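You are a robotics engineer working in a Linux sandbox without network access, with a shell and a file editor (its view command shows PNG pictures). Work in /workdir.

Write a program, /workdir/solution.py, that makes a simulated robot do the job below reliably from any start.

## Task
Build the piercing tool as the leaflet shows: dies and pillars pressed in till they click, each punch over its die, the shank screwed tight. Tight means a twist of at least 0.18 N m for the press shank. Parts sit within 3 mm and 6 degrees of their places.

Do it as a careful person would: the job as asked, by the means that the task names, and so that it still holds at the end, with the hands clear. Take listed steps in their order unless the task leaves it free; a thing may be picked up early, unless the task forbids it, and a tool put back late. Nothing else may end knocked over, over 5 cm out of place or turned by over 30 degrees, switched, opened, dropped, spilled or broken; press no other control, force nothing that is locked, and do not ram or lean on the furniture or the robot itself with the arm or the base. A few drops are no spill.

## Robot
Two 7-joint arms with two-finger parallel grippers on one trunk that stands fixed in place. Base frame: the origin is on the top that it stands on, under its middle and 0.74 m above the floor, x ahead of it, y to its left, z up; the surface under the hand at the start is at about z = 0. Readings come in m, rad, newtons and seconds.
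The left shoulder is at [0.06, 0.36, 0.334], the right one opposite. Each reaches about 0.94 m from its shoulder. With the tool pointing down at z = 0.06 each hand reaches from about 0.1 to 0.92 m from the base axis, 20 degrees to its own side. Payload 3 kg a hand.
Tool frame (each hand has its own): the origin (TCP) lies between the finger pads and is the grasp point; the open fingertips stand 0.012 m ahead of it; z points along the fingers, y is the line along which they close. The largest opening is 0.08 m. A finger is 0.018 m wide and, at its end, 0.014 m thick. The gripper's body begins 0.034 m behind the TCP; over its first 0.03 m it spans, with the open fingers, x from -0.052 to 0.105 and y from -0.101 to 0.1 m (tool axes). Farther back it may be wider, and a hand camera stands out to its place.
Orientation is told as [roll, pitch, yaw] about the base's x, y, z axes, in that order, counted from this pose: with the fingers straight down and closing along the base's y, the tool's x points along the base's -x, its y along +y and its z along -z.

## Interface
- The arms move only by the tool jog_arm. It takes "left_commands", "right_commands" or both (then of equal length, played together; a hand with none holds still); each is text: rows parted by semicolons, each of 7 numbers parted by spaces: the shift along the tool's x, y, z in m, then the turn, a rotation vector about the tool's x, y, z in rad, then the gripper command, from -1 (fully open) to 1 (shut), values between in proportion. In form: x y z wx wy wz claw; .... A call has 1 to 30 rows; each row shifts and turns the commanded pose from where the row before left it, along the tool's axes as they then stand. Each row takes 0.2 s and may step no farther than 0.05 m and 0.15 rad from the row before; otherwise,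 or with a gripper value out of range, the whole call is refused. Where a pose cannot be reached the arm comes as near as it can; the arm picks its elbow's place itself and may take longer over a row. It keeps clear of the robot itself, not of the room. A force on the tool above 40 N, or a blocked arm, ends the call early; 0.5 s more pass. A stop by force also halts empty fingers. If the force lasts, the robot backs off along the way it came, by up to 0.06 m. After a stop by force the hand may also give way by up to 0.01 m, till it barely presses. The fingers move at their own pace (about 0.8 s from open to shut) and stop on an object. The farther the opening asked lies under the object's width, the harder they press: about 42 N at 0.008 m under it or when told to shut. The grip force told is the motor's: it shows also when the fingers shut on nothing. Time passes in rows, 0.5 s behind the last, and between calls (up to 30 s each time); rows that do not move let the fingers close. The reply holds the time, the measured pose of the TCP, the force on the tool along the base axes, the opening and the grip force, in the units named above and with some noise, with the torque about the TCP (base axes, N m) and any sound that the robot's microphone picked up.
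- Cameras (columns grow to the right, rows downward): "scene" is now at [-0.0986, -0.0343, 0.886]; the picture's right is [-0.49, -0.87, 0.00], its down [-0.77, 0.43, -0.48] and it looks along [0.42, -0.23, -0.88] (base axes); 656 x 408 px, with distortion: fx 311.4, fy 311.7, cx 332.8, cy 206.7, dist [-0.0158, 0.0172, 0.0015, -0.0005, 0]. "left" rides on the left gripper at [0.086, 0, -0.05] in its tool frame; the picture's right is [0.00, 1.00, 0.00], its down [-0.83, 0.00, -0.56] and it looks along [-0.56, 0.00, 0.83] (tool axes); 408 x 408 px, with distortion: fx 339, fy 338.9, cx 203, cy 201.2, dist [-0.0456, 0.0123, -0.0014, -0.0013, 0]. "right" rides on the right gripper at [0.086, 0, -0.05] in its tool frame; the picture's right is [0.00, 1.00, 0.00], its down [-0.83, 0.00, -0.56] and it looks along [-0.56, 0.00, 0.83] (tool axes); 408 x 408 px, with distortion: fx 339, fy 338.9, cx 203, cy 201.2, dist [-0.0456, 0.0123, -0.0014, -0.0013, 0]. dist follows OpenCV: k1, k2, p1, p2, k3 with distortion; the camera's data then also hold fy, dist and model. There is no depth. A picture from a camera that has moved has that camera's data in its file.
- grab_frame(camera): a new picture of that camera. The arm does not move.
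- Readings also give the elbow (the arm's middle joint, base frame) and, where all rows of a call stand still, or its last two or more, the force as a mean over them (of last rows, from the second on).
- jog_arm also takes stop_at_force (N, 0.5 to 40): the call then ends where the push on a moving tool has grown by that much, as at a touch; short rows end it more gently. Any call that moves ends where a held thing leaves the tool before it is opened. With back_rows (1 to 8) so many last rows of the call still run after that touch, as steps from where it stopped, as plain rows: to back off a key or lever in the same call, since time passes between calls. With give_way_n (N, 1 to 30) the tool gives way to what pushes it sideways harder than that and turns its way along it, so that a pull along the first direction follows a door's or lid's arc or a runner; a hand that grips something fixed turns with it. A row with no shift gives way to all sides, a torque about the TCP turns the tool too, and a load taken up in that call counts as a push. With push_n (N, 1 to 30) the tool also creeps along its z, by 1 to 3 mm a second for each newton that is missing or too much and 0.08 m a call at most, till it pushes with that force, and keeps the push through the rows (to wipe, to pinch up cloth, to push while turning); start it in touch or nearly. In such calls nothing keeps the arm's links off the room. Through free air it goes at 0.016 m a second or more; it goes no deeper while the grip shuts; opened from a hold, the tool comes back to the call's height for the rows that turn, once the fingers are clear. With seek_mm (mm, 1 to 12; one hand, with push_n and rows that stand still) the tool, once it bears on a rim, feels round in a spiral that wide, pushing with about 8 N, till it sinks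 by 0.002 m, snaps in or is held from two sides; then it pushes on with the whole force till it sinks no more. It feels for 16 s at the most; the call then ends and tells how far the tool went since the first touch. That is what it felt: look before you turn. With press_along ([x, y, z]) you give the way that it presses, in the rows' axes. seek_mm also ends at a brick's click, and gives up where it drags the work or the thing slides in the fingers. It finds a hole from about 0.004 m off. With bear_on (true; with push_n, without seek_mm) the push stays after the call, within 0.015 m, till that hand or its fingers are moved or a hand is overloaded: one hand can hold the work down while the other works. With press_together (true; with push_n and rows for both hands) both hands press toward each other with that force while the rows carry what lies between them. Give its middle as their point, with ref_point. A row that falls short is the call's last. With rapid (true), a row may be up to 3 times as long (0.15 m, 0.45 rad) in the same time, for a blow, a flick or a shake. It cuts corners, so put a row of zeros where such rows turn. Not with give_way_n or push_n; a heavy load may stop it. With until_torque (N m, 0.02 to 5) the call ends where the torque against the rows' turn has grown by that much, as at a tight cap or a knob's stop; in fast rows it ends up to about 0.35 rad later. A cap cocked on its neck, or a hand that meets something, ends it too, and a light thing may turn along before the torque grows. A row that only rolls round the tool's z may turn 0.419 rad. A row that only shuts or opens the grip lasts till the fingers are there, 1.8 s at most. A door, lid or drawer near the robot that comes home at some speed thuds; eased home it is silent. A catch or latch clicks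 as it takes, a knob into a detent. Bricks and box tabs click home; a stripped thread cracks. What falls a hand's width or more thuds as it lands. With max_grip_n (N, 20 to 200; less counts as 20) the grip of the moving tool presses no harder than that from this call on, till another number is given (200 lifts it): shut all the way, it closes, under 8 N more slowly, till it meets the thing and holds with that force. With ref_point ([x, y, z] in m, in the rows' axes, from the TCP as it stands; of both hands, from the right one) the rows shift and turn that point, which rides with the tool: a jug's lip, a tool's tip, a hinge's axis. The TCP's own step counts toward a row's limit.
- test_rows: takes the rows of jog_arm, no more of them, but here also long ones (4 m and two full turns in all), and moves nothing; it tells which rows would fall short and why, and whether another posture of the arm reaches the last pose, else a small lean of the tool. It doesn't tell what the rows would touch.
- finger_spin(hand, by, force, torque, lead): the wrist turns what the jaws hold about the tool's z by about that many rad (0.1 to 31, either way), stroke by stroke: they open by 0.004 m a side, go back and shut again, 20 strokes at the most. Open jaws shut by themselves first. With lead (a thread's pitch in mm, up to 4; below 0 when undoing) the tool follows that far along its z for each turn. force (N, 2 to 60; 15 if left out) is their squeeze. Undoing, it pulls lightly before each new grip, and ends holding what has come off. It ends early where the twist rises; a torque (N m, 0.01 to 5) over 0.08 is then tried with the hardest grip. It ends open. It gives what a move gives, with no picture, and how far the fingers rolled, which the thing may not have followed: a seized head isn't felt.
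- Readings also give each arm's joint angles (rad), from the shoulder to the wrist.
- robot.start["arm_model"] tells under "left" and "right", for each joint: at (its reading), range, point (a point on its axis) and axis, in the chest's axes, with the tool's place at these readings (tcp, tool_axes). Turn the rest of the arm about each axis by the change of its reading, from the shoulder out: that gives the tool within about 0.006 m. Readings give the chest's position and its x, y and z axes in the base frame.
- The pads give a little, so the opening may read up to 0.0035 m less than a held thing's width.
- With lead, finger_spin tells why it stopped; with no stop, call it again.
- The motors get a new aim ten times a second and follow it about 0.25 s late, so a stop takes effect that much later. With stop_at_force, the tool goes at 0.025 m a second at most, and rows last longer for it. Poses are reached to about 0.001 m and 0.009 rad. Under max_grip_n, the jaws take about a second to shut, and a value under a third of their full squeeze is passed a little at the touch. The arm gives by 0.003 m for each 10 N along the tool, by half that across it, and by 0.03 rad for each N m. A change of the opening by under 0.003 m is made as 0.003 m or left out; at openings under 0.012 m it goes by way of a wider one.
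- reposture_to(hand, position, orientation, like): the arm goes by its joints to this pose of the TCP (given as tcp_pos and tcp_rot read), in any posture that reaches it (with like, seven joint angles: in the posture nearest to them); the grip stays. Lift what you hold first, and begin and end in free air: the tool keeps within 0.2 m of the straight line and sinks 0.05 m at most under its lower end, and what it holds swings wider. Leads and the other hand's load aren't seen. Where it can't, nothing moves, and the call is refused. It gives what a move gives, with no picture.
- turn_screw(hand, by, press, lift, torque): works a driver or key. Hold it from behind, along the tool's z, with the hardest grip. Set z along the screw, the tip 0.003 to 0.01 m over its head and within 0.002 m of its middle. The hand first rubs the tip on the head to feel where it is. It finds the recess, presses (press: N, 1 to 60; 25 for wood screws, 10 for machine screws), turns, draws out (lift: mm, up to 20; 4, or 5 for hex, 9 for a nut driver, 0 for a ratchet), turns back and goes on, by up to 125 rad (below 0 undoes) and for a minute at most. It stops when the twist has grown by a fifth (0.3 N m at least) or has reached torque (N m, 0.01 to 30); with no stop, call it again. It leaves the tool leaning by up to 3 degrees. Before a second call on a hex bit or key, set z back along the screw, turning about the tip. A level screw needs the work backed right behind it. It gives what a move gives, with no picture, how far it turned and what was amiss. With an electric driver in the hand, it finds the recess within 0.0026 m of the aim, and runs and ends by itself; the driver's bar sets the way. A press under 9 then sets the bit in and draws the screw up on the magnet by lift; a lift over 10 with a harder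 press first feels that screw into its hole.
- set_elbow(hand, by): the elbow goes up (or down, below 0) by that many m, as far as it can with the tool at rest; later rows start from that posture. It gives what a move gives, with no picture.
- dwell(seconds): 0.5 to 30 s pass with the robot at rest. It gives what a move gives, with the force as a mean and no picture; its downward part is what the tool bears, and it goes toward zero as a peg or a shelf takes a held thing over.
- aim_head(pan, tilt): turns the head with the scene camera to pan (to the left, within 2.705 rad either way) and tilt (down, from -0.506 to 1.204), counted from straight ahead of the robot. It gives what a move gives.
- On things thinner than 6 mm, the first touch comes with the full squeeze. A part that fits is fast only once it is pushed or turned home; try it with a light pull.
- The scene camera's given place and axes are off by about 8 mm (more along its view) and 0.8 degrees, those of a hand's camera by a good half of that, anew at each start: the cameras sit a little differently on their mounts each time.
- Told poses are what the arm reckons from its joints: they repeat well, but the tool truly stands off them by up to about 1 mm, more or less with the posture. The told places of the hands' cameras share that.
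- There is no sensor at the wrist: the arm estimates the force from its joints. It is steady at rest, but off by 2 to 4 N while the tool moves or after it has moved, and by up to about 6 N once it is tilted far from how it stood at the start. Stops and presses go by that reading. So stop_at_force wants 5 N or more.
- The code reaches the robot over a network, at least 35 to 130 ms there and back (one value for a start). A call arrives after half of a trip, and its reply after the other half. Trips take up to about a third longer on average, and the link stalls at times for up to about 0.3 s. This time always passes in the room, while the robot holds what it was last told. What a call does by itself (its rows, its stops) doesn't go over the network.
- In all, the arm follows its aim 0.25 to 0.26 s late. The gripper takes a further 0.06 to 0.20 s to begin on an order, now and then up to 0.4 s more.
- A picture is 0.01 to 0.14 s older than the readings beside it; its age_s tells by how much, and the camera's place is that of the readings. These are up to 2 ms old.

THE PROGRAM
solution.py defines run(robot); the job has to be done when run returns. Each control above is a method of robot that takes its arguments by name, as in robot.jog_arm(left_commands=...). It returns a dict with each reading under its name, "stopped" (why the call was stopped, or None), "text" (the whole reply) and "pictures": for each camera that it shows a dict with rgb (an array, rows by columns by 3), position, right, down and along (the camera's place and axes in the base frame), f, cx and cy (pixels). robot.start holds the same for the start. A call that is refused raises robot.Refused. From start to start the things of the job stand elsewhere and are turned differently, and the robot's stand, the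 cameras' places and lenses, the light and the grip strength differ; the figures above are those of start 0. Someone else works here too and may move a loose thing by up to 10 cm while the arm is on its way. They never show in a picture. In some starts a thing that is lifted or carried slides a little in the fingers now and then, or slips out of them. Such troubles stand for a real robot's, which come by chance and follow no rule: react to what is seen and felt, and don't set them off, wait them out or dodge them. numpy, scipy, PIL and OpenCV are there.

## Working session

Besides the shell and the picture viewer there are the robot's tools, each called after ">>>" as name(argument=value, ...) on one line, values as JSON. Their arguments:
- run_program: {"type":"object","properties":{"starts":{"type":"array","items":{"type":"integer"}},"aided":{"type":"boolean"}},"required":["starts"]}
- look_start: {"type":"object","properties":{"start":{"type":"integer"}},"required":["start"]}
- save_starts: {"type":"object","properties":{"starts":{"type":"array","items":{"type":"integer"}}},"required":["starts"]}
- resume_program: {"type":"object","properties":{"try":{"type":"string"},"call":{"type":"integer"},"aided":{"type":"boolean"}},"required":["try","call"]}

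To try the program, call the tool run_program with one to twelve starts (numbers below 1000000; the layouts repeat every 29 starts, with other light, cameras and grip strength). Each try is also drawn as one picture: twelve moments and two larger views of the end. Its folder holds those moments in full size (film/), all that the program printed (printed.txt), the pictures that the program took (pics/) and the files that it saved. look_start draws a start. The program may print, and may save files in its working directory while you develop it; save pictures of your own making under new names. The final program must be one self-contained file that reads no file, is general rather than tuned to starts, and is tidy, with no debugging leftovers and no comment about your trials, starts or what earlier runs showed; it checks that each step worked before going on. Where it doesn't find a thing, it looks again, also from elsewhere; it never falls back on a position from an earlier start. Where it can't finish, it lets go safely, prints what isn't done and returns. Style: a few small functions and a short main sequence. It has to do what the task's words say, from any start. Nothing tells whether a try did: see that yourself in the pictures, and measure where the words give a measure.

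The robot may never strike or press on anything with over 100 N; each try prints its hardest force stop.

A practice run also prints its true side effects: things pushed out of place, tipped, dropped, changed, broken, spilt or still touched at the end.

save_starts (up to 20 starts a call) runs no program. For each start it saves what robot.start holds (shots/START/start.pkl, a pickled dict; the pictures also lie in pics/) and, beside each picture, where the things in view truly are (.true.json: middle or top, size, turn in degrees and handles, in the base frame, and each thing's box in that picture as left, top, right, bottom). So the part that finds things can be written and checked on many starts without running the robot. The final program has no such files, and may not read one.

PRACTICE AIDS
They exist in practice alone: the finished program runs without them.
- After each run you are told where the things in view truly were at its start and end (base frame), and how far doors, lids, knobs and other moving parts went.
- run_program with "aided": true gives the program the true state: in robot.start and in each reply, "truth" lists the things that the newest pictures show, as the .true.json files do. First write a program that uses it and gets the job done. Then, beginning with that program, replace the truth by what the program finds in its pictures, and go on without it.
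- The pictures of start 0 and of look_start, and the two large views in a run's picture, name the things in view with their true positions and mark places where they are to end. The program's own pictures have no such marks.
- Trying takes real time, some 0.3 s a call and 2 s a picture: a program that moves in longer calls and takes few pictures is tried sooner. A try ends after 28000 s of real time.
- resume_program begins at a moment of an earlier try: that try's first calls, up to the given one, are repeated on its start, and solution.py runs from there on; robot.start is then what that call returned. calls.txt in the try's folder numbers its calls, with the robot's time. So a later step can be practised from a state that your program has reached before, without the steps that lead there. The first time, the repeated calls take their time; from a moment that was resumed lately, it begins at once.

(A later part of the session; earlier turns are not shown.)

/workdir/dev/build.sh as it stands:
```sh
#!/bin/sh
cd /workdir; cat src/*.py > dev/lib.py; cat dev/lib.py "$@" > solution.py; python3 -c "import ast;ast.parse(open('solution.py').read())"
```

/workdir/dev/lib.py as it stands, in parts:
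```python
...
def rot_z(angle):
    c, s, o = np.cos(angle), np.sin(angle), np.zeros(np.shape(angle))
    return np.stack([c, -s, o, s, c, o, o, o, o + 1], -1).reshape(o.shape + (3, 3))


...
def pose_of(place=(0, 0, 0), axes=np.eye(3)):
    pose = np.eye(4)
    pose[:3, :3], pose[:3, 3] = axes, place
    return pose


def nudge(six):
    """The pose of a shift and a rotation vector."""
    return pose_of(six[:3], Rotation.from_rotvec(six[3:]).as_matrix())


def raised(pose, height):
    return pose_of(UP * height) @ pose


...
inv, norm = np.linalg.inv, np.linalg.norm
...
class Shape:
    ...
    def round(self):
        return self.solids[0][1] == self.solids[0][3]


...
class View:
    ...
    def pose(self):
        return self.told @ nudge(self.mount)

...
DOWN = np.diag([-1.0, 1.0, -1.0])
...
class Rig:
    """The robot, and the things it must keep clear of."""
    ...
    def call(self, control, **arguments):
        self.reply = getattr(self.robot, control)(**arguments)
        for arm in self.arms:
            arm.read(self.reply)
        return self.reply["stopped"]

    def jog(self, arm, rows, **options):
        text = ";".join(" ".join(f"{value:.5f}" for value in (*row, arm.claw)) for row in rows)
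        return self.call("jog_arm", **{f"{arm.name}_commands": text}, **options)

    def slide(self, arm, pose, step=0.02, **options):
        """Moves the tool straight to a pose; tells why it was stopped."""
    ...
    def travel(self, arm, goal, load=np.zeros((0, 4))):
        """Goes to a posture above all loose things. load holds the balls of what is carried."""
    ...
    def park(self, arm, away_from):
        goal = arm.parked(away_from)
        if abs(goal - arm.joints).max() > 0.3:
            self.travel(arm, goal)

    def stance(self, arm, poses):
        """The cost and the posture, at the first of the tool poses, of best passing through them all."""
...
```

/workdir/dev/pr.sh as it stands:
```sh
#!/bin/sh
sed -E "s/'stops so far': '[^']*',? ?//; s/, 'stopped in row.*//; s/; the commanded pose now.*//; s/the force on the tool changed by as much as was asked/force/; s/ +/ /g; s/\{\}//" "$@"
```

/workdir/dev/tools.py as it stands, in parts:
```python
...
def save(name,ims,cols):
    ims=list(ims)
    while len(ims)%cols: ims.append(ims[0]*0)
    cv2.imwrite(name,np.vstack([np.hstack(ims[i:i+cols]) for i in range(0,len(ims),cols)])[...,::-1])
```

View /workdir/start0/pics/000_scene.png

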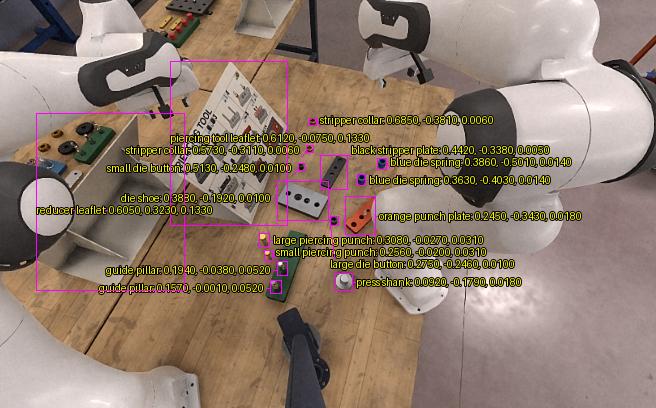

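```bash
cd /workdir; ls runs/008_start9 runs/008_start9/pics | head -80; sh dev/pr.sh runs/008_start9/printed.txt | cut -c1-220 | head -150; ls tmp
```

```text
runs/008_start9:
calls.txt
film
film.png
log.pkl
pics
printed.txt
solution.py

runs/008_start9/pics:
000_left.json
000_left.png
000_right.json
000_right.png
000_scene.json
000_scene.png
012_scene.json
012_scene.png
022_left.json
022_left.png
026_left.json
026_left.png
030_left.json
030_left.png
033_left.json
033_left.png
037_left.json
037_left.png
041_left.json
041_left.png
046_left.json
046_left.png
049_left.json
049_left.png
058_left.json
058_left.png
063_left.json
063_left.png
070_left.json
070_left.png
093_left.json
093_left.png
099_left.json
099_left.png
103_left.json
103_left.png
112_left.json
112_left.png
118_left.json
118_left.png
124_left.json
124_left.png
144_left.json
144_left.png
151_left.json
151_left.png
154_left.json
154_left.png
163_left.json
163_left.png
169_left.json
169_left.png
175_left.json
175_left.png
191_left.json
191_left.png
195_left.json
195_left.png
198_left.json
198_left.png
207_left.json
207_left.png
214_left.json
214_left.png
220_left.json
220_left.png
233_left.json
233_left.png
244_right.json
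244_right.png
== large die left cost 4.08 -0.3
cal left shoe [ -4.82 5.76 4.7 -3.91 2.82 -3.46 -0.12 0.03 -10.22] [[0.12, 0.16], [0.17, -0.17], [0.03, -0.03], [-0.22, 0.16], [-0.21, -0.65], [-0.08, 0.18]]
 fit [-0.65 -0.33 -3. ]
 fit [ 0.62 -2.35 0.42]
 settle [[0.5, -0.2, 0.5], [-0.7, 0.7, -0.3], [0.6, -0.7, 0.2]] [-0.2 -0. 0.1] [-0.0004 0.0019 -0.0003]
 down t72 [ 237.2 -325.6 22.8] F [-0.9 -2. 0.9] T [0.18, -0.2, -0.22] w 39.9 0.1 
 shut t72 [ 237.3 -325.7 22.9] F [-0.7 -2.2 0.9] T [0.17, -0.2, -0.2] w 22.8 41.2 
 lift t76 [ 235.9 -325.2 144.4] F [-0.9 -1.9 -3.2] T [0.14, 0.0, -0.2] w 22.8 41.1 
 carried t78 [ 332.6 -220.4 144.6] F [ 0.5 -2.1 -1.8] T [-0.01, 0.08, -0.1] w 22.8 41.3 
 shoe [ 0.16 -0.37 0.63]
 settle [[-0.4, -0.6, 0.7], [0.3, 0.5, -0.6], [0.5, 0.2, 0.5]] [-0.4 -0.6 -0.1] [-0. 0. -0.0045]
 shoe [-0.31 -0.28 8.62]
 settle [[0.3, 0.5, -0.0], [0.1, 0.4, 0.2], [-0.4, -0.5, -0.0]] [ 0.4 0.2 -0.3] [ 0.007 0.0002 -0.0061]
 foot 22.7 t88 [ 332.3 -220.3 45.4] F [ 0.4 -0.9 0.1] T [0.0, 0.06, -0.1] w 22.8 40.9 
 foot 19.1 t90 [ 332.4 -220.9 41.8] F [-0.1 -1.5 -0.3] T [0.12, 0.01, -0.04] w 22.8 41.6 {'stopped': "stopped in row 4 (left hand): force
 push10 foot 17.7 t92 [ 332.4 -222.4 40.4] F [-0.5 -1.2 9.3] T [0.19, 0.01, -0.03] w 22.8 40.8 
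 seek foot 12.7 t108 [ 333. -221.1 35.4] F [ 7.1 -1. 7.5] T [0.02, 0.06, -0.18] w 22.6 40.8 {'the left tool went since the first touch': [0.0006, 0.0012, -0.0052]}
 open t110 [ 333. -221. 35.3] F [-0.3 -0.6 -0.8] T [-0.01, 0.13, -0.09] w 35.5 0.0 
 touch t114 [ 328.2 -220.6 51.2] F [-0.7 1.2 -1.9] T [-0.17, 0.03, -0.09] w 0.0 32.2 {'stopped': "stopped in row 4 (left hand): force
 push10 t115 [ 329.6 -221.9 50.1] F [ 0.6 -1.2 0.9] T [0.08, 0.21, -0.08] w 0.0 0.6 {'stopped': 'stopped in row 3 (left hand): the force on the tool passed its limit at 40 N (the readings are from after the stop); the co
 push15 t118 [ 330.7 -223.9 48.8] F [ 0.2 -1.6 14.7] T [0.09, 0.08, -0.19] w 0.0 0.1 
 push22 t120 [ 330.8 -223.9 48.7] F [-1.3 2.5 21.2] T [0.16, 0.03, -0.13] w 0.0 0.0 
 push30 t123 [ 330.9 -224. 48.7] F [-3.1 5.8 29.3] T [0.26, -0.02, -0.11] w 0.0 0.0 
 truth [([0.341, -0.229, 0.01], [0.0, 0.02], 0, -59.0), ([0.333, -0.217, 0.024], [0.009, 0.04], 31, -6.0)]
== small die left cost 3.74 -0.3
 fit [ -0.35 -0.3 -21.18]
 fit [0.04 1.26 8.81]
 settle [[1.2, -0.6, -0.1], [-1.2, 0.1, -0.8], [0.1, 0.1, 0.4]] [0.4 0. 0.6] [0.0057 0.0035 0.0006]
 down t143 [ 454. -167.2 23.3] F [ 0.6 0.2 -0.2] T [-0.01, 0.03, 0.02] w 34.3 0.1 
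 shut t145 [ 453.9 -167.1 23. ] F [ 0.5 0.2 -0.2] T [-0.03, 0.02, 0.01] w 16.7 41.0 
 lift t148 [ 453.3 -167.5 145.6] F [ 1.3 0.5 -1.7] T [-0.01, 0.1, -0.05] w 16.7 40.9 
 carried t152 [ 348.8 -247.8 145. ] F [ 1.1 -2. -2. ] T [0.18, 0.13, -0.09] w 16.7 40.5 
 shoe [ -4.35 2.37 -21.07]
 settle [[0.3, 0.2, -0.3], [-0.2, 0.3, -0.2], [0.1, 0.5, 0.2]] [-0.8 -1.1 0.1] [-0. 0.0019 0.0023]
 shoe [-0.01 0.29 1.67]
 settle [[0.3, 0.1, -0.4], [-0.1, 0.1, 1.1], [0.0, 0.0, -0.8]] [-0.2 0. 0.1] [-0. 0.0019 0.0007]
 foot 23.1 t162 [ 348.3 -242.7 45.8] F [ 0.5 0.3 -1. ] T [-0.09, 0.14, -0.15] w 16.7 40.8 
 foot 12.2 t164 [ 349.1 -243.7 34.9] F [ 1. -4.2 1.2] T [-0.08, 0.24, -0.09] w 16.7 41.3 
 open t165 [ 349.2 -242.6 34.3] F [ 1.2 -1. -0.2] T [0.01, 0.19, -0.02] w 29.6 0.0 
 touch t169 [ 348.4 -242.5 43.8] F [ 0.8 -0.1 0.6] T [-0.03, 0.08, -0.01] w 0.0 31.1 {'stopped': "stopped in row 7 (left hand): force
 push10 t172 [ 348.5 -242.8 43.5] F [-1.4 4.1 10. ] T [0.07, 0.16, -0.02] w 0.0 31.4 
 push15 t175 [ 348.6 -242.9 42.4] F [-3.1 6.9 16.8] T [0.12, 0.15, 0.0] w 0.0 31.6 {'heard': 'snap', }
 push22 t177 [ 348.6 -242.9 42.4] F [-4.5 9.3 22.9] T [0.18, 0.17, 0.01] w 0.0 32.2 
 push30 t180 [ 348.6 -242.9 42.3] F [-6.4 12.6 30.9] T [0.26, 0.21, 0.01] w 0.0 31.6 
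 truth [([0.341, -0.229, 0.01], [0.0, 0.02], 0, -59.0), ([0.35, -0.243, 0.019], [0.009, 0.028], 0, -179.0)]
== pillar left cost 1.04 0
 fit [-0.86 -0.16 1.07]
 fit [-0.7 -0.36 14.68]
 settle [[-0.5, 0.5, -0.3], [0.6, -0.3, -0.2], [0.6, -0.2, -0.2]] [-0.2 0.7 0.8] [-0.002 0.003 0.0034]
 down t204 [185.4 38.6 85.8] F [ 0. -1.9 0.5] T [0.21, 0.0, -0.05] w 32.1 0.1 
 shut t205 [185.4 38.5 85.8] F [-0.1 -2. 0.6] T [0.2, 0.03, -0.04] w 16.0 40.9 
 lift t208 [184.9 38.2 205.6] F [-0.5 -2. -3.4] T [0.11, 0.04, -0.09] w 15.8 41.1 
 carried t213 [ 313.5 -184. 204.9] F [-0.4 -0.3 -0.4] T [0.02, -0.02, 0.07] w 15.8 40.9 
 shoe [ 0.31 0.48 -3.88]
 settle [[-0.9, 0.3, 0.1], [0.9, -0.1, 0.5], [-0.7, 0.2, -0.7]] [0.7 0. 0.5] [ 0.0019 0.007 -0.0049]
 shoe [3.000e-01 1.000e-02 1.115e+01]
 settle [[-0.2, 0.2, -0.6], [0.4, -0.7, 0.2], [-0.6, -0.0, 0.8]] [ 0.8 0.2 -0.2] [ 0.0041 -0.0049 0.001 ]
 foot 22.8 t224 [ 314.8 -184.6 102.8] F [-0.7 -0.9 -2.2] T [0.16, 0.01, -0.05] w 15.8 41.0 
 foot 5.9 t226 [ 314.2 -184.6 85.9] F [ 0.5 -1.5 0. ] T [0.17, 0.13, 0.02] w 15.8 40.8 {'stopped': "stopped in row 8 (left hand): force
 push10 foot 5.8 t228 [ 314.6 -184.8 85.8] F [0.5 0.2 8.7] T [0.35, 0.06, -0.05] w 15.8 40.8 
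 push15 foot 5.8 t230 [ 314.5 -185.3 85.8] F [-0.4 1.6 14.9] T [0.44, 0.14, -0.03] w 15.8 41.4 
 push22 foot 5.7 t233 [ 314.8 -186. 85.7] F [-0.3 0.8 18.6] T [0.39, 0.16, -0.05] w 15.8 40.9 
 push30 foot 4.7 t236 [ 314.6 -186. 84.7] F [-3.2 6.6 29.1] T [0.31, 0.23, 0.03] w 15.8 41.1 {'heard': 'snap', }
 open t237 [ 314.4 -185.5 84.7] F [ 0.2 -0.9 0. ] T [0.18, 0.07, -0.08] w 27.9 0.1 
 truth [([0.341, -0.228, 0.01], [0.0, 0.02], 0, -59.0), ([0.315, -0.184, 0.051], [0.004, 0.098], 0, 61.0), ([0.219, -0.004, 0.052], [0.005, 0.099], 0, -52.0)]
== pillar left cost 0.41 0
 fit [ 0.32 -0.01 0.15]
 fit [1.25 0. 0.07]
 settle [[-0.3, 0.2, 0.4], [-0.1, 0.4, 0.1], [0.7, -0.3, -0.2]] [-0.8 -0.3 0.1] [-0.0053 0.0035 -0.0004]
 down t257 [219.2 -5.5 85.1] F [ 0.1 -1.5 -1.4] T [0.12, 0.13, 0.03] w 32.5 0.0 
 shut t258 [219.2 -5.5 85.1] F [ 0.3 -1.4 -1.2] T [0.13, 0.09, 0.04] w 16.0 40.5 
 lift t261 [220. -5.8 205.4] F [ 0.3 -0.9 -2.4] T [0.08, 0.07, -0.06] w 16.0 40.4 
 carried t267 [ 368.5 -274. 204.9] F [ 0.1 -0.2 -2.2] T [0.01, 0.07, -0.05] w 16.0 40.7 
 shoe [ -0.48 0.77 -20.8 ]
 settle [[0.0, -0.6, -0.1], [-0.3, -0.2, -0.3], [-0.2, 1.1, -0.1]] [ 0.1 -0.3 0.6] [-0. 0.005 0.0058]
 shoe [-0.15 -0.43 -3.84]
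 settle [[-0.1, 0.1, -0.0]] [-0.1 0.1 -0. ] [-0.004 0. -0.0054]
 foot 23.0 t275 [ 366.8 -273.5 103. ] F [ 0.8 -0.7 -1.6] T [0.09, 0.09, -0.07] w 16.0 41.1 
 foot 19.3 t276 [ 366.9 -274.8 99.3] F [ 0.3 -0.4 -1.4] T [0.02, 0.13, 0.04] w 16.0 41.0 {'stopped': "stopped in row 5 (left hand): force
 push10 foot 19.3 t278 [ 367.2 -274.7 99.3] F [-2.1 0. 9.4] T [0.31, 0.25, 0.13] w 16.0 41.1 
 seek foot 16.5 t295 [ 368.4 -274.2 96.5] F [-3.1 -3. 4.5] T [0.36, -0.02, 0.01] w 16.0 41.2 {'the left tool went since the first touch': [0.0013, 0.0004, -0.0028], }
 push15 foot 15.8 t297 [ 368.7 -275.9 95.8] F [-4.1 -1.2 14.3] T [0.51, 0.03, 0.07] w 16.0 41.5 
 push22 foot 15.5 t300 [ 368.8 -277. 95.5] F [-4. -3.1 19.9] T [0.59, 0.04, 0.07] w 16.0 40.9 
 push30 foot 14.2 t302 [ 368.8 -280.2 94.2] F [-4.2 -7.5 28.2] T [0.55, 0.21, 0.13] w 16.0 40.7 
 open t304 [ 369. -279.9 93.8] F [-0.2 -2.6 -1.3] T [0.39, 0.0, 0.01] w 28.1 0.1 
 truth [([0.341, -0.228, 0.01], [0.0, 0.02], 0, -59.0), ([0.315, -0.184, 0.051], [0.004, 0.098], 0, 61.0), ([0.443, -0.304, 0.008], [-0.003, 0.019], 90, 161.0)]
== collar right cost 2.28 0.3
cal right punch plate [ 1.6280e+01 4.6000e+00 -1.2400e+00 -1.3800e+00 -1.2004e+02 1.7539e+02
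 1.6300e+00 1.7000e-01 -2.1089e+02] [[0.21, -0.03], [0.05, 0.07], [0.02, -0.04], [-0.2, -0.07], [-0.16, 0.12], [0.11, 0.02]]
 fit [ 1.25 4.03 -2.91]
 fit [ 1.2800e+00 9.0000e-02 -1.0449e+02]
 settle [[-0.0, -0.1, -0.2]] [-0. -0.1 -0.2] [-0.0012 -0.0027 -0.0001]
 down t365 [ 674. -364.8 17. ] F [ 3.6 -1.1 0.1] T [0.06, 0.25, 0.01] w 42.0 0.2 
 shut t366 [ 674.5 -365.1 17.1] F [ 3.9 -1.5 0.9] T [0.07, 0.22, 0.02] w 24.7 40.9 
 lift t370 [ 674.2 -365.6 139.4] F [ 1.8 -1.1 -2.9] T [0.03, 0.18, -0.06] w 24.7 40.8 
 carried t374 [ 314.6 -183.9 139.8] F [ 0.2 -0.2 1.6] T [0.01, -0.15, -0.01] w 24.7 41.3 
 shoe [ 2.06 -1.3 -53.22]
 settle [[-0.3, 0.3, 1.0], [0.7, -0.3, -1.0], [0.6, -0.4, -0.2]] [-0.9 0.4 0.6] [ 0.004 -0.0036 -0.0001]
 shoe [ 1.12 -0.52 16.29]
 settle [[0.3, -0.6, 0.0], [-0.4, -0.0, 0.0], [0.1, 0.8, -0.2]] [ 0.2 -0.6 -0.3] [ 0.0075 -0.0039 0.0067]
 foot 98.7 t384 [ 316.9 -186.8 115.9] F [ 1.6 -2.3 0.5] T [0.12, 0.09, -0.09] w 24.7 41.2 
 foot 96.9 t385 [ 317. -187.1 114.1] F [ 1. -1.9 -1.8] T [0.07, 0.07, -0.04] w 24.7 41.5 {'stopped': "stopped in row 3 (right hand): force
 push10 foot 96.5 t386 [ 317.5 -186.6 113.7] F [-0.3 -0.9 9.2] T [0.15, 0.18, 0.0] w 24.7 41.2 
 seek foot 47.7 t394 [ 312.2 -184.5 64.9] F [ 0.9 -0.6 -0.3] T [-0.07, 0.08, -0.1] w 24.7 40.9 {'stopped': 'stopped in row 2 (right hand): it sank and bears again, or is held from two sides; the commanded pose is now the
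 open t395 [ 312.2 -184.5 64.9] F [ 1.2 -1.1 -0.9] T [-0.07, 0.05, -0.1] w 37.6 0.0 
 truth [([0.341, -0.228, 0.01], [0.0, 0.02], 0, -59.0), ([0.314, -0.184, 0.026], [0.02, 0.032], 0, -155.0), ([0.4, -0.498, 0.006], [0.0, 0.012], 0, 19.0)]
== collar right cost 2.32 0.3
 fit [-0.78 -3.35 -2.51]
 fit [-0.06 0.05 -0. ]
 settle [[0.9, -0.7, 0.5], [-0.5, 0.3, -0.4], [-0.2, 0.4, -0.1]] [ 0.5 -0.2 0.7] [-0.0069 -0.0034 -0.0013]
 down t414 [ 400.8 -501.6 17.9] F [ 0.7 1.7 -0.7] T [-0.27, -0.09, 0.0] w 42.0 0.0 
 shut t416 [ 400.8 -501.6 17.9] F [ 0.7 1.7 -0.7] T [-0.28, -0.09, 0.01] w 0.0 32.0 
 lift t419 [ 401.4 -501.1 140.4] F [-0.5 -0.6 -0.5] T [-0.1, -0.14, 0.03] w 0.0 32.0 
 carried t421 [ 365.1 -278.2 139.7] F [ 1.3 0. -1.5] T [-0.24, 0.03, -0.07] w 0.0 31.6 
 shoe [ 4.7 -0.11 50.9 ]
 settle [[0.3, 0.2, -0.2], [-0.8, -0.5, -0.4], [0.1, 0.5, 0.7]] [ 0.5 -0.2 0.1] [ 0.0028 0.0008 -0.0038]
 shoe [-1.09 0.54 34.28]
 settle [[-0.8, -0.3, 0.0], [0.7, -0.2, -0.2], [-0.2, 0.5, -0.3]] [-0.1 0.4 -0.3] [ 0.0018 0.0006 -0.0038]
 foot 98.7 t431 [ 370.8 -278.6 115.9] F [ 2.7 -1.8 -1.1] T [0.06, 0.12, -0.04] w 0.0 32.2 
 foot 53.9 t435 [ 371.1 -279.6 71.1] F [ 2.3 -0.2 1. ] T [-0.14, 0.09, 0.02] w 0.0 31.6 
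 open t436 [ 371. -279.6 70.9] F [ 2.3 -0.3 1.1] T [-0.13, 0.08, 0.03] w 38.1 0.1 
 truth [([0.341, -0.228, 0.01], [0.0, 0.02], 0, -59.0), ([0.314, -0.184, 0.026], [0.02, 0.032], 0, -155.0), ([0.418, -0.559, 0.006], [0.0, 0.012], 0, 23.0)]
== stripper right cost 3.40 -0.3
 fit [ -0.2 -8.07 -198.79]
 fit [ 0.41 1.77 -23.68]
 settle [[0.0, 0.1, 0.1]] [0. 0.1 0.1] [ 0. 0. -0.003]
 down t452 [ 406.3 -430.2 16.8] F [ 2.5 -2. -0.5] T [0.11, 0.13, 0.03] w 55.9 0.0 
 shut t454 [ 406.5 -430.3 16.7] F [ 2.1 -2.3 -1. ] T [0.09, 0.02, -0.01] w 39.9 41.3 
 lift t457 [ 406.3 -430.2 139.4] F [ 2.6 -1.6 -5.1] T [-0.02, 0.24, -0.01] w 39.9 41.1 
 carried t468 [ 343.3 -235.2 139.5] F [ 2.6 -2.1 -4.3] T [0.07, 0.18, 0.07] w 39.9 41.2 
 shoe [ -0.51 -0.51 -12.35]
 settle [[-0.1, -0.6, 0.1], [-0.8, 0.3, -0.1], [0.7, -0.4, 0.2]] [-0.3 0.5 0.3] [-0.0061 0.0041 -0.0044]
 shoe [ 0.02 -0.36 8.81]
 settle [[0.5, 0.0, -0.3], [0.4, 0.0, -0.3], [-0.8, 0.0, 0.0]] [ 0.7 0.2 -0.3] [0.0044 0.0005 0.0011]
 foot 98.7 t478 [ 342.6 -235. 115.4] F [ 2.6 -0.6 -6.2] T [-0.13, 0.18, -0.04] w 39.9 41.0 
 foot 83.7 t480 [ 342.1 -235.2 100.4] F [ 2.5 0.3 -5.1] T [-0.17, 0.14, 0.08] w 39.8 40.2 {'stopped': "stopped in row 7 (right hand): force
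 open t481 [ 342.1 -235. 100.5] F [ 2.4 -0.3 -1.3] T [-0.08, 0.15, 0.03] w 51.9 0.0 
 truth [([0.341, -0.228, 0.01], [0.0, 0.02], 0, -59.0), ([0.338, -0.222, 0.065], [0.02, 0.109], 37, -58.0)]
== spring right cost 2.33 -0.3
 fit [-0.76 -2.29 -0.2 ]
 fit [-0.8 0.95 1.11]
 settle [[0.1, 0.1, 0.5], [-0.0, -0.6, -0.8], [-0.7, 0.5, 0.4]] [ 0.1 -0.5 0.2] [-0.0019 -0.0007 -0.0013]
 down t500 [ 572.1 -493. 26.9] F [ 2.9 0.3 -0.5] T [-0.13, 0.24, 0.04] w 41.8 0.0 
 shut t502 [ 572.1 -493. 27. ] F [ 2.9 0.3 -0.2] T [-0.14, 0.22, 0.04] w 25.0 41.2 
 lift t505 [ 572.2 -492.8 148.5] F [ 1. -1.4 -2. ] T [-0.08, 0.07, -0.11] w 25.0 40.8 
 carried t511 [ 313.8 -191.1 148.4] F [2.4 0.6 0.3] T [-0.07, 0.01, -0.01] w 25.0 40.9 
 shoe [ -0.28 0.13 -42.93]
 settle [[-0.0, 0.9, 3.8], [0.3, 1.3, 3.0], [0.6, 1.3, 2.3]] [ 1.6 -2.7 -2.5] [-0.0171 -0.0029 0.0011]
 shoe [ -1.58 -0.32 -18. ]
 settle [[-0.9, -0.8, -1.3], [-1.4, -0.4, -0.6], [-0.9, -0.1, -0.6]] [-0.3 -0.1 -0.3] [0.0049 0.005 0.003 ]
a.png
b.png
c.png
d6
fit6.pkl
lay0.png
lay1.png
list.py
m0.png
m1.png
m2.png
m3.png
m4.png
plot.py
survey.pkl
t.py
```

View /workdir/tmp/lay0.png

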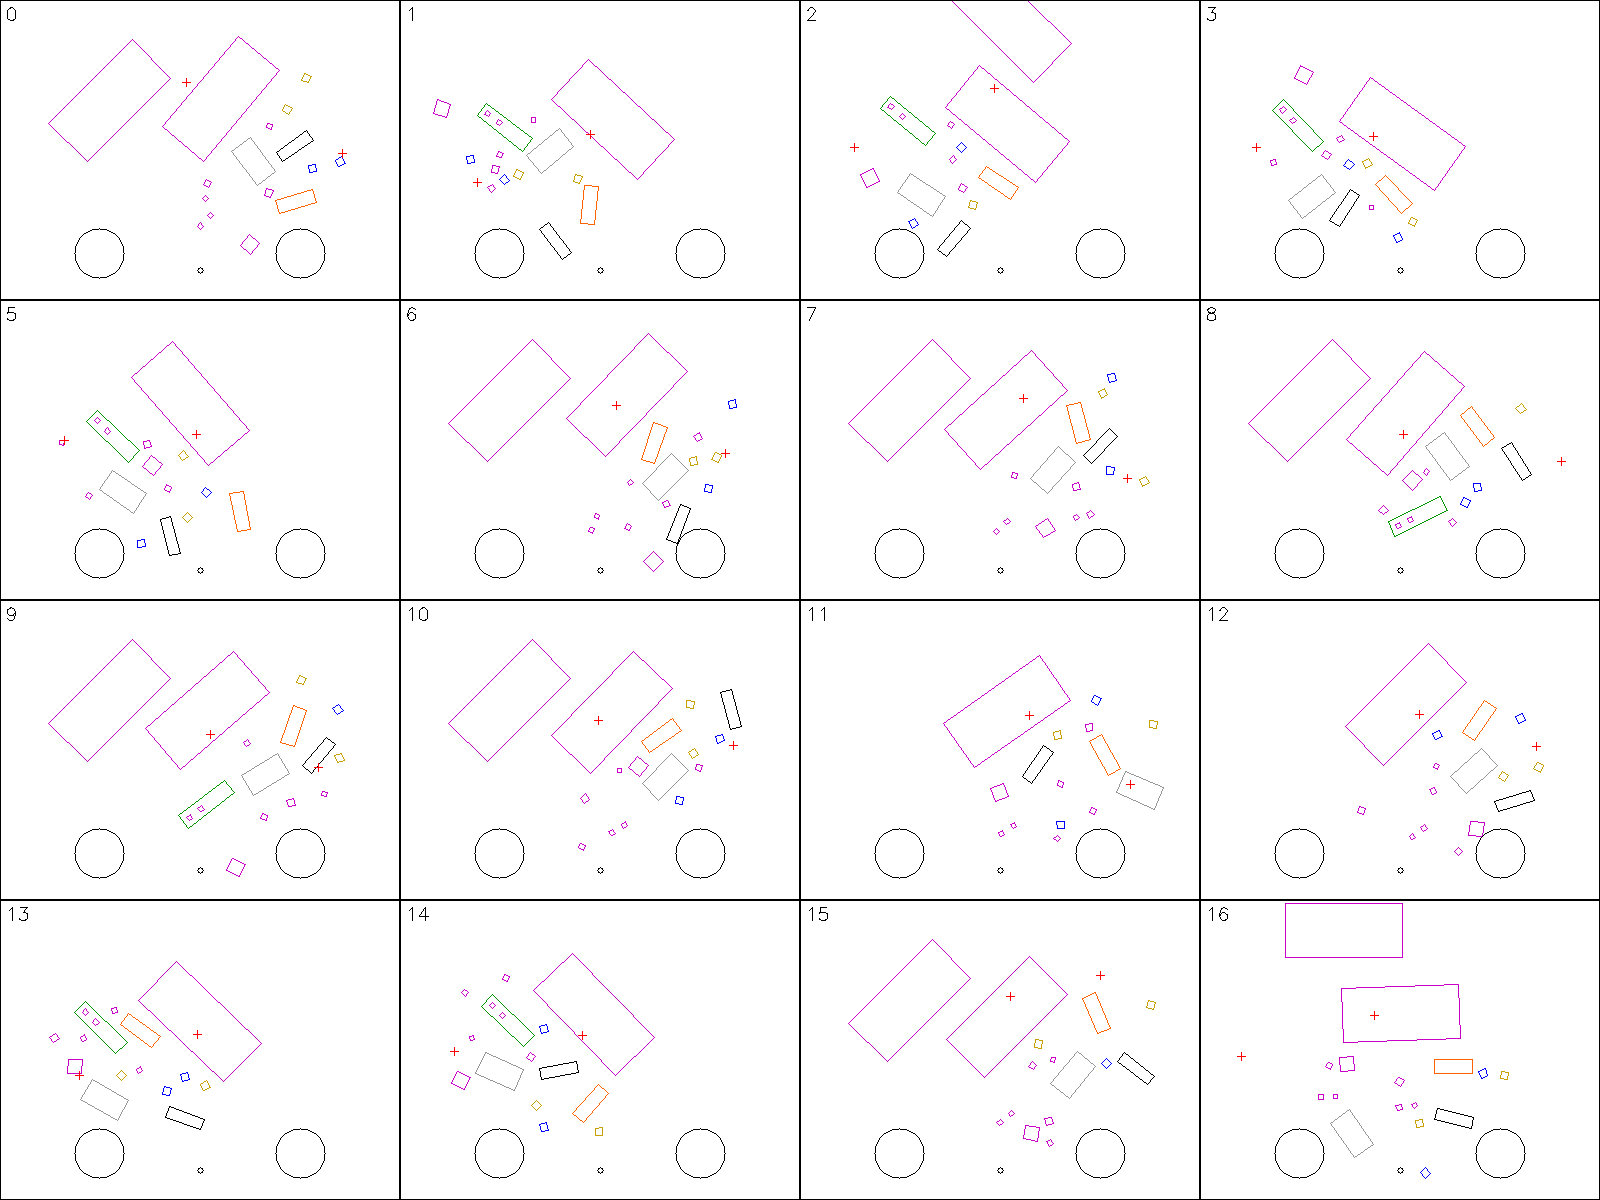

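```bash
cd /workdir; cat tmp/plot.py | head -40; cat > tmp/t.py <<'E'
import sys;sys.path.insert(0,'dev')
from tools import *
d=pickle.load(open('runs/007_start7/survey.pkl','rb'))
save('tmp/a.png',[v['pic']['rgb'] for v in d['views']],4)
for t in d['truth']: print(t['name'],t['centre'],t['size'],t['yaw'])
E
python3 tmp/t.py
```

```text
import json,pickle,glob,os,cv2,numpy as np
def truth(s):
    out={}
    for c in ('scene','left','right'):
        for t in json.load(open(f'shots/{s}/pics/000_{c}.true.json'))['things']:
            out[(t['name'],tuple(t['centre']))]=t
    return list(out.values())
col={'die shoe':(150,150,150),'black stripper plate':(0,0,0),'blue die spring':(255,0,0),'orange punch plate':(0,100,255),'stripper collar':(0,160,200),'pillar and punch holder':(0,150,0)}
if __name__=='__main__':
  ims=[]
  names={}
  for s in sorted(int(x) for x in os.listdir('shots')):
    d=pickle.load(open(f'shots/{s}/start.pkl','rb'))
    im=np.full((300,400,3),255,np.uint8)
    P=lambda x,y:(int(200-y*280),int(270-x*280))
    for t in truth(s):
        names.setdefault((t['name'],tuple(t['size']),t['tilt'],tuple(t['foot_top_z'])),[]).append(s)
        x,y,_=t['centre'];a=np.radians(t['yaw']);R=np.array([[np.cos(a),-np.sin(a)],[np.sin(a),np.cos(a)]])
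        pts=[P(*(np.array([x,y])+R@(np.array(q)*t['size'][:2])/2)) for q in((1,1),(1,-1),(-1,-1),(-1,1))]
        cv2.polylines(im,[np.array(pts)],True,col.get(t['name'],(200,0,200)),1)
    for y in(.36,-.36): cv2.circle(im,P(.06,y),25,(0,0,0),1)
    cv2.circle(im,P(0,0),3,(0,0,0),1)
    for h in('left','right'): cv2.drawMarker(im,P(*d[h+'_tcp_pos'][:2]),(0,0,255),0,8)
    cv2.putText(im,str(s),(5,20),0,.6,(0,0,0),1);cv2.rectangle(im,(0,0),(399,299),(0,0,0))
    ims.append(im)
  while len(ims)<32: ims.append(ims[0]*0)
  for k in range(2):
    cv2.imwrite(f'tmp/lay{k}.png',np.vstack([np.hstack(ims[16*k+i:16*k+i+4]) for i in range(0,16,4)]))
  for k,v in sorted(names.items()): print(k,len(v))
die shoe [0.356, -0.19, 0.01] [0.15, 0.084, 0.02] 138.0
stripper collar [0.631, -0.368, 0.006] [0.026, 0.026, 0.012] 28.0
blue die spring [0.687, -0.4, 0.014] [0.026, 0.026, 0.028] 13.0
stripper collar [0.317, -0.515, 0.006] [0.026, 0.026, 0.012] -61.0
blue die spring [0.355, -0.394, 0.014] [0.026, 0.026, 0.028] 178.0
large piercing punch [0.199, -0.322, 0.031] [0.02, 0.02, 0.062] 37.0
small piercing punch [0.188, -0.272, 0.031] [0.016, 0.016, 0.062] 35.0
black stripper plate [0.443, -0.36, 0.005] [0.134, 0.04, 0.01] -44.0
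orange punch plate [0.526, -0.28, 0.018] [0.138, 0.05, 0.036] 15.0
guide pillar [0.138, 0.012, 0.052] [0.016, 0.016, 0.094] -46.0
guide pillar [0.174, -0.025, 0.052] [0.016, 0.016, 0.094] -46.0
large die button [0.298, -0.272, 0.01] [0.024, 0.024, 0.019] -166.0
small die button [0.337, -0.052, 0.01] [0.018, 0.018, 0.019] 174.0
press shank [0.149, -0.163, 0.018] [0.05, 0.05, 0.036] 122.0
piercing tool leaflet [0.571, -0.021, 0.133] [0.42, 0.193, 0.265] -48.0
reducer leaflet [0.605, 0.323, 0.133] [0.42, 0.193, 0.265] 135.0
reducer top plate [0.793, 0.511, 0.005] [0.216, 0.04, 0.01] 135.0
pillar and punch holder [0.192, -0.044, 0.012] [0.208, 0.056, 0.024] -46.0
```

View /workdir/tmp/a.png

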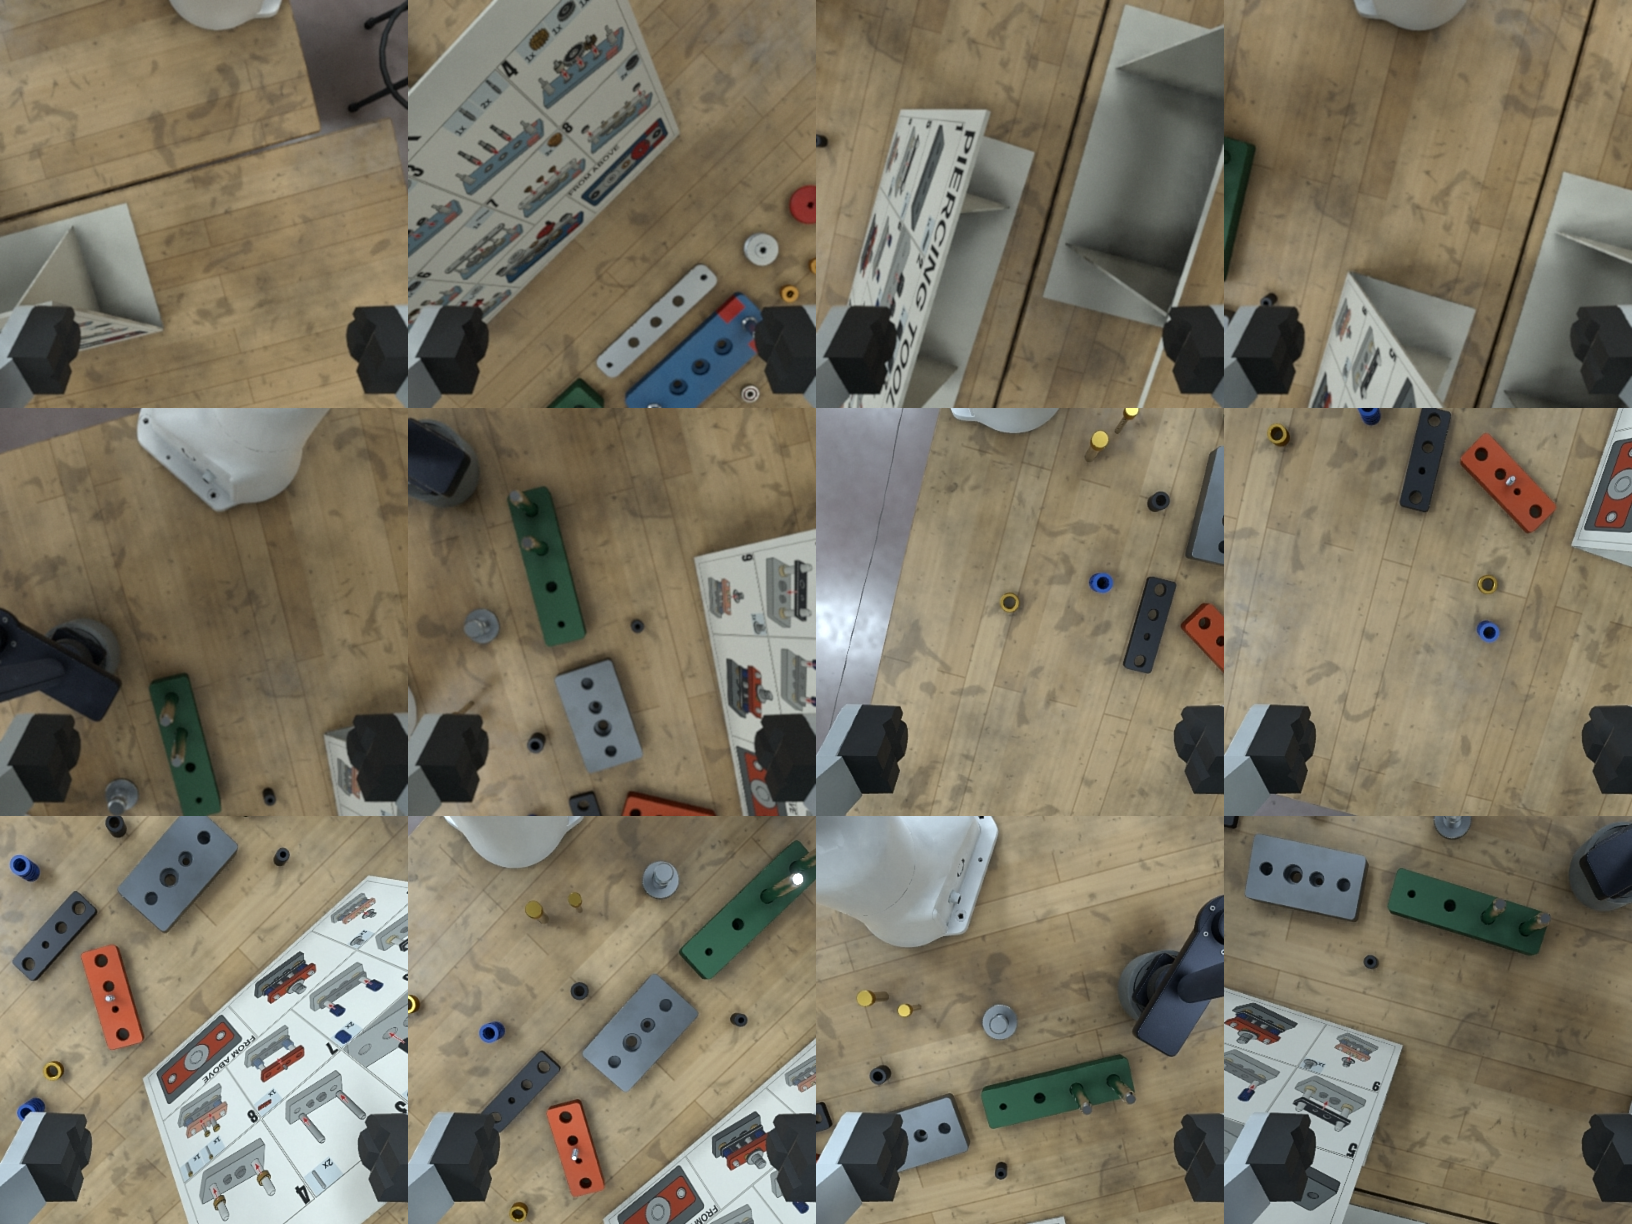

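```bash
cd /workdir; cat > dev/exp_move.py <<'E'
def run(robot):
    rig=Rig(robot)
    for arm in rig.arms: rig.slide(arm,raised(arm.pose,.4-arm.pose[2,3]))
    for arm in rig.arms: rig.park(arm,np.array([.4,0,0]))
    arm=rig.arms[1]
    P=pose_of((.38,-.25,.33),rot_z(.5)@DOWN)
    rig.travel(arm,rig.stance(arm,[P])[1])
    C=[P.copy()]
    def err(tag):
        e=inv(C[0])@arm.pose
        print('%-26s'%tag,(e[:3,3]*1e3).round(1),(Rotation.from_matrix(e[:3,:3]).as_rotvec()*1e3).round(1),arm.joints,'t%.1f'%rig.reply['time'])
    def go(tag,rows,**o):
        rows=[np.r_[r,np.zeros(6-len(r))]*1e-3 for r in rows]
        rig.jog(arm,rows,**o)
        for r in rows: C[0]=C[0]@nudge(r)
        err(tag)
    err('travel');print(rig.reply['text'])
    for _ in range(3): go('zero',[[0]])
    go('zero x10',[[0]]*10)
    rig.call('dwell',seconds=2);err('dwell')
    for _ in range(8): go('x.1',[[.1]])
    for _ in range(6): go('x.3',[[.3]])
    for _ in range(6): go('y.5',[[0,.5]])
    for _ in range(6): go('z1',[[0,0,1]])
    for _ in range(3): go('z-2',[[0,0,-2]])
    for _ in range(3):
        go('z5',[[0,0,5]]);go('z-5',[[0,0,-5]])
    for _ in range(3):
        go('z5 slow',[[0,0,.5]]*10);go('z-5 slow',[[0,0,-.5]]*10)
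    for _ in range(2):
        go('z5 stop',[[0,0,1]]*5,stop_at_force=6);go('z-5 stop',[[0,0,-1]]*5,stop_at_force=6)
    for _ in range(2):
        go('z5 +0',[[0,0,5]]+[[0]]*5);go('z-5 +0',[[0,0,-5]]+[[0]]*5)
    for _ in range(3):
        go('push',[[0]]*2,push_n=2)
    print(rig.reply['text'])
E
sh dev/build.sh dev/exp_move.py
```

```text
(no output)
```

>>> run_program(starts=[9], aided=true)

```text
start 9: the program ran to its end; ended at 96 s after 68 calls; force stops 0; side effects: none; picture: runs/009_start9/film.png
truly, at the start (base frame, m): die shoe middle [0.341, -0.234, 0.01], turned -58.0 degrees; stripper collar middle [0.678, -0.362, 0.006], turned 156.0 degrees; stripper collar middle [0.4, -0.498, 0.006], turned 19.0 degrees; blue die spring middle [0.574, -0.493, 0.014], turned -54.0 degrees; large piercing punch middle [0.19, -0.23, 0.031], turned 71.0 degrees; small piercing punch middle [0.271, -0.445, 0.031], turned 166.0 degrees; black stripper plate middle [0.41, -0.425, 0.005], turned -40.0 degrees; orange punch plate middle [0.514, -0.335, 0.018], turned -19.0 degrees; guide pillar middle [0.187, 0.037, 0.052], turned -52.0 degrees; guide pillar middle [0.219, -0.004, 0.052], turned -52.0 degrees; large die button middle [0.24, -0.325, 0.01], turned -77.0 degrees; small die button middle [0.453, -0.168, 0.01], turned -58.0 degrees; press shank middle [0.009, -0.129, 0.018], turned 65.0 degrees; piercing tool leaflet middle [0.569, -0.026, 0.133], turned -49.0 degrees; pillar and punch holder middle [0.235, -0.024, 0.012], turned -52.0 degrees; reducer leaflet middle [0.605, 0.323, 0.133], turned 135.0 degrees
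truly, at the end (base frame, m): die shoe middle [0.341, -0.234, 0.01], turned -58.0 degrees; stripper collar middle [0.678, -0.362, 0.006], turned 156.0 degrees; stripper collar middle [0.4, -0.498, 0.006], turned 19.0 degrees; large piercing punch middle [0.19, -0.23, 0.031], turned 71.0 degrees; small piercing punch middle [0.271, -0.445, 0.031], turned 166.0 degrees; black stripper plate middle [0.41, -0.425, 0.005], turned -40.0 degrees; orange punch plate middle [0.514, -0.335, 0.018], turned -19.0 degrees; guide pillar middle [0.187, 0.037, 0.052], turned -52.0 degrees; guide pillar middle [0.219, -0.004, 0.052], turned -52.0 degrees; large die button middle [0.24, -0.325, 0.01], turned -77.0 degrees; small die button middle [0.453, -0.168, 0.01], turned -58.0 degrees; press shank middle [0.009, -0.129, 0.018], turned 65.0 degrees; piercing tool leaflet middle [0.569, -0.026, 0.133], turned -49.0 degrees; pillar and punch holder middle [0.235, -0.024, 0.012], turned -52.0 degrees
t71.0
z-5 slow                   [-0.2 -0.  -0.5] [ 0. -3.  4.] [-0.08  -0.73   0.384  2.697  0.278  1.15  -0.4  ] t73.6
z5 slow                    [-0.1 -0.  -0.3] [ 0. -2.  4.] [-0.079 -0.726  0.387  2.705  0.281  1.136 -0.4  ] t76.2
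z-5 slow                   [ 0.1 -0.2  0.1] [ 0. -2.  4.] [-0.079 -0.73   0.382  2.697  0.278  1.15  -0.4  ] t78.8
z5 stop                    [-0.1 -0.  -0.5] [ 0. -2.  4.] [-0.079 -0.724  0.386  2.705  0.279  1.136 -0.4  ] t80.5
z-5 stop                   [-0.  -0.2  0.2] [ 0. -2.  4.] [-0.079 -0.73   0.382  2.698  0.278  1.148 -0.4  ] t82.1
z5 stop                    [ 0.  -0.1 -0.2] [ 0. -2.  4.] [-0.077 -0.724  0.384  2.707  0.279  1.134 -0.4  ] t83.7
z-5 stop                   [ 0.3 -0.  -0.3] [ 0. -3.  4.] [-0.077 -0.731  0.38   2.698  0.276  1.15  -0.398] t85.3
z5 +0                      [ 0.3 -0.2 -0.4] [ 0. -2.  4.] [-0.075 -0.726  0.384  2.707  0.278  1.134 -0.398] t87.1
z-5 +0                     [ 0.2 -0.2  0. ] [ 0. -2.  4.] [-0.075 -0.73   0.379  2.698  0.276  1.15  -0.398] t88.9
z5 +0                      [ 0.3 -0.3  0.1] [ 0. -2.  4.] [-0.075 -0.724  0.382  2.709  0.278  1.134 -0.398] t90.8
z-5 +0                     [ 0.7 -0.2  0.1] [ 0. -2.  4.] [-0.075 -0.73   0.379  2.698  0.274  1.148 -0.398] t92.6
push                       [ 0.6 -0.   1.5] [ 0. -2.  4.] [-0.075 -0.728  0.379  2.702  0.274  1.145 -0.398] t93.6
push                       [-0.4 -0.1  3.9] [ 0. -2.  4.] [-0.073 -0.723  0.382  2.704  0.276  1.136 -0.396] t94.6
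push                       [-0.5  0.2  4.8] [ 0. -2.  4.] [-0.073 -0.723  0.382  2.705  0.276  1.134 -0.396] t95.6
time: 95.6
left_tcp_pos: [-0.3, 0.7412, 0.5209]
left_tcp_rot: [0.002, 0.002, 2.326]
left_force: [-0.1, 0.0, -0.6]
left_mean force: [-0.11, -0.01, -0.68]
left_ft_torque: [0.1, -0.02, -0.01]
left_gripper_width: 0.0801
left_grasp_force: 0.1
left_joint angles: [-2.314, -0.099, -0.012, 1.7, -0.003, 1.543, 0.0]
left_elbow: [0.0252, 0.3971, 0.657]
right_tcp_pos: [0.3766, -0.2482, 0.3252]
right_tcp_rot: [0.0, -0.002, 0.496]
right_force: [2.1, 1.4, 0.3]
right_mean force: [2.34, 1.31, 0.36]
right_ft_torque: [-0.22, 0.08, -0.03]
right_gripper_width: 0.0801
right_grasp_force: 0.1
right_joint angles: [-0.073, -0.723, 0.382, 2.705, 0.276, 1.134, -0.396]
right_elbow: [-0.089, -0.3181, 0.6219]
right joints allow a turn about the tool's z of: [2.967, -4.363]
chest position: [-0.0, 0.0, 0.3339]
chest axes: [[1.0, 0.0, 0.0], [0.0, 1.0, 0.0], [0.0, 0.0, 1.0]]
head pan, tilt: [-0.674, 1.094]
```

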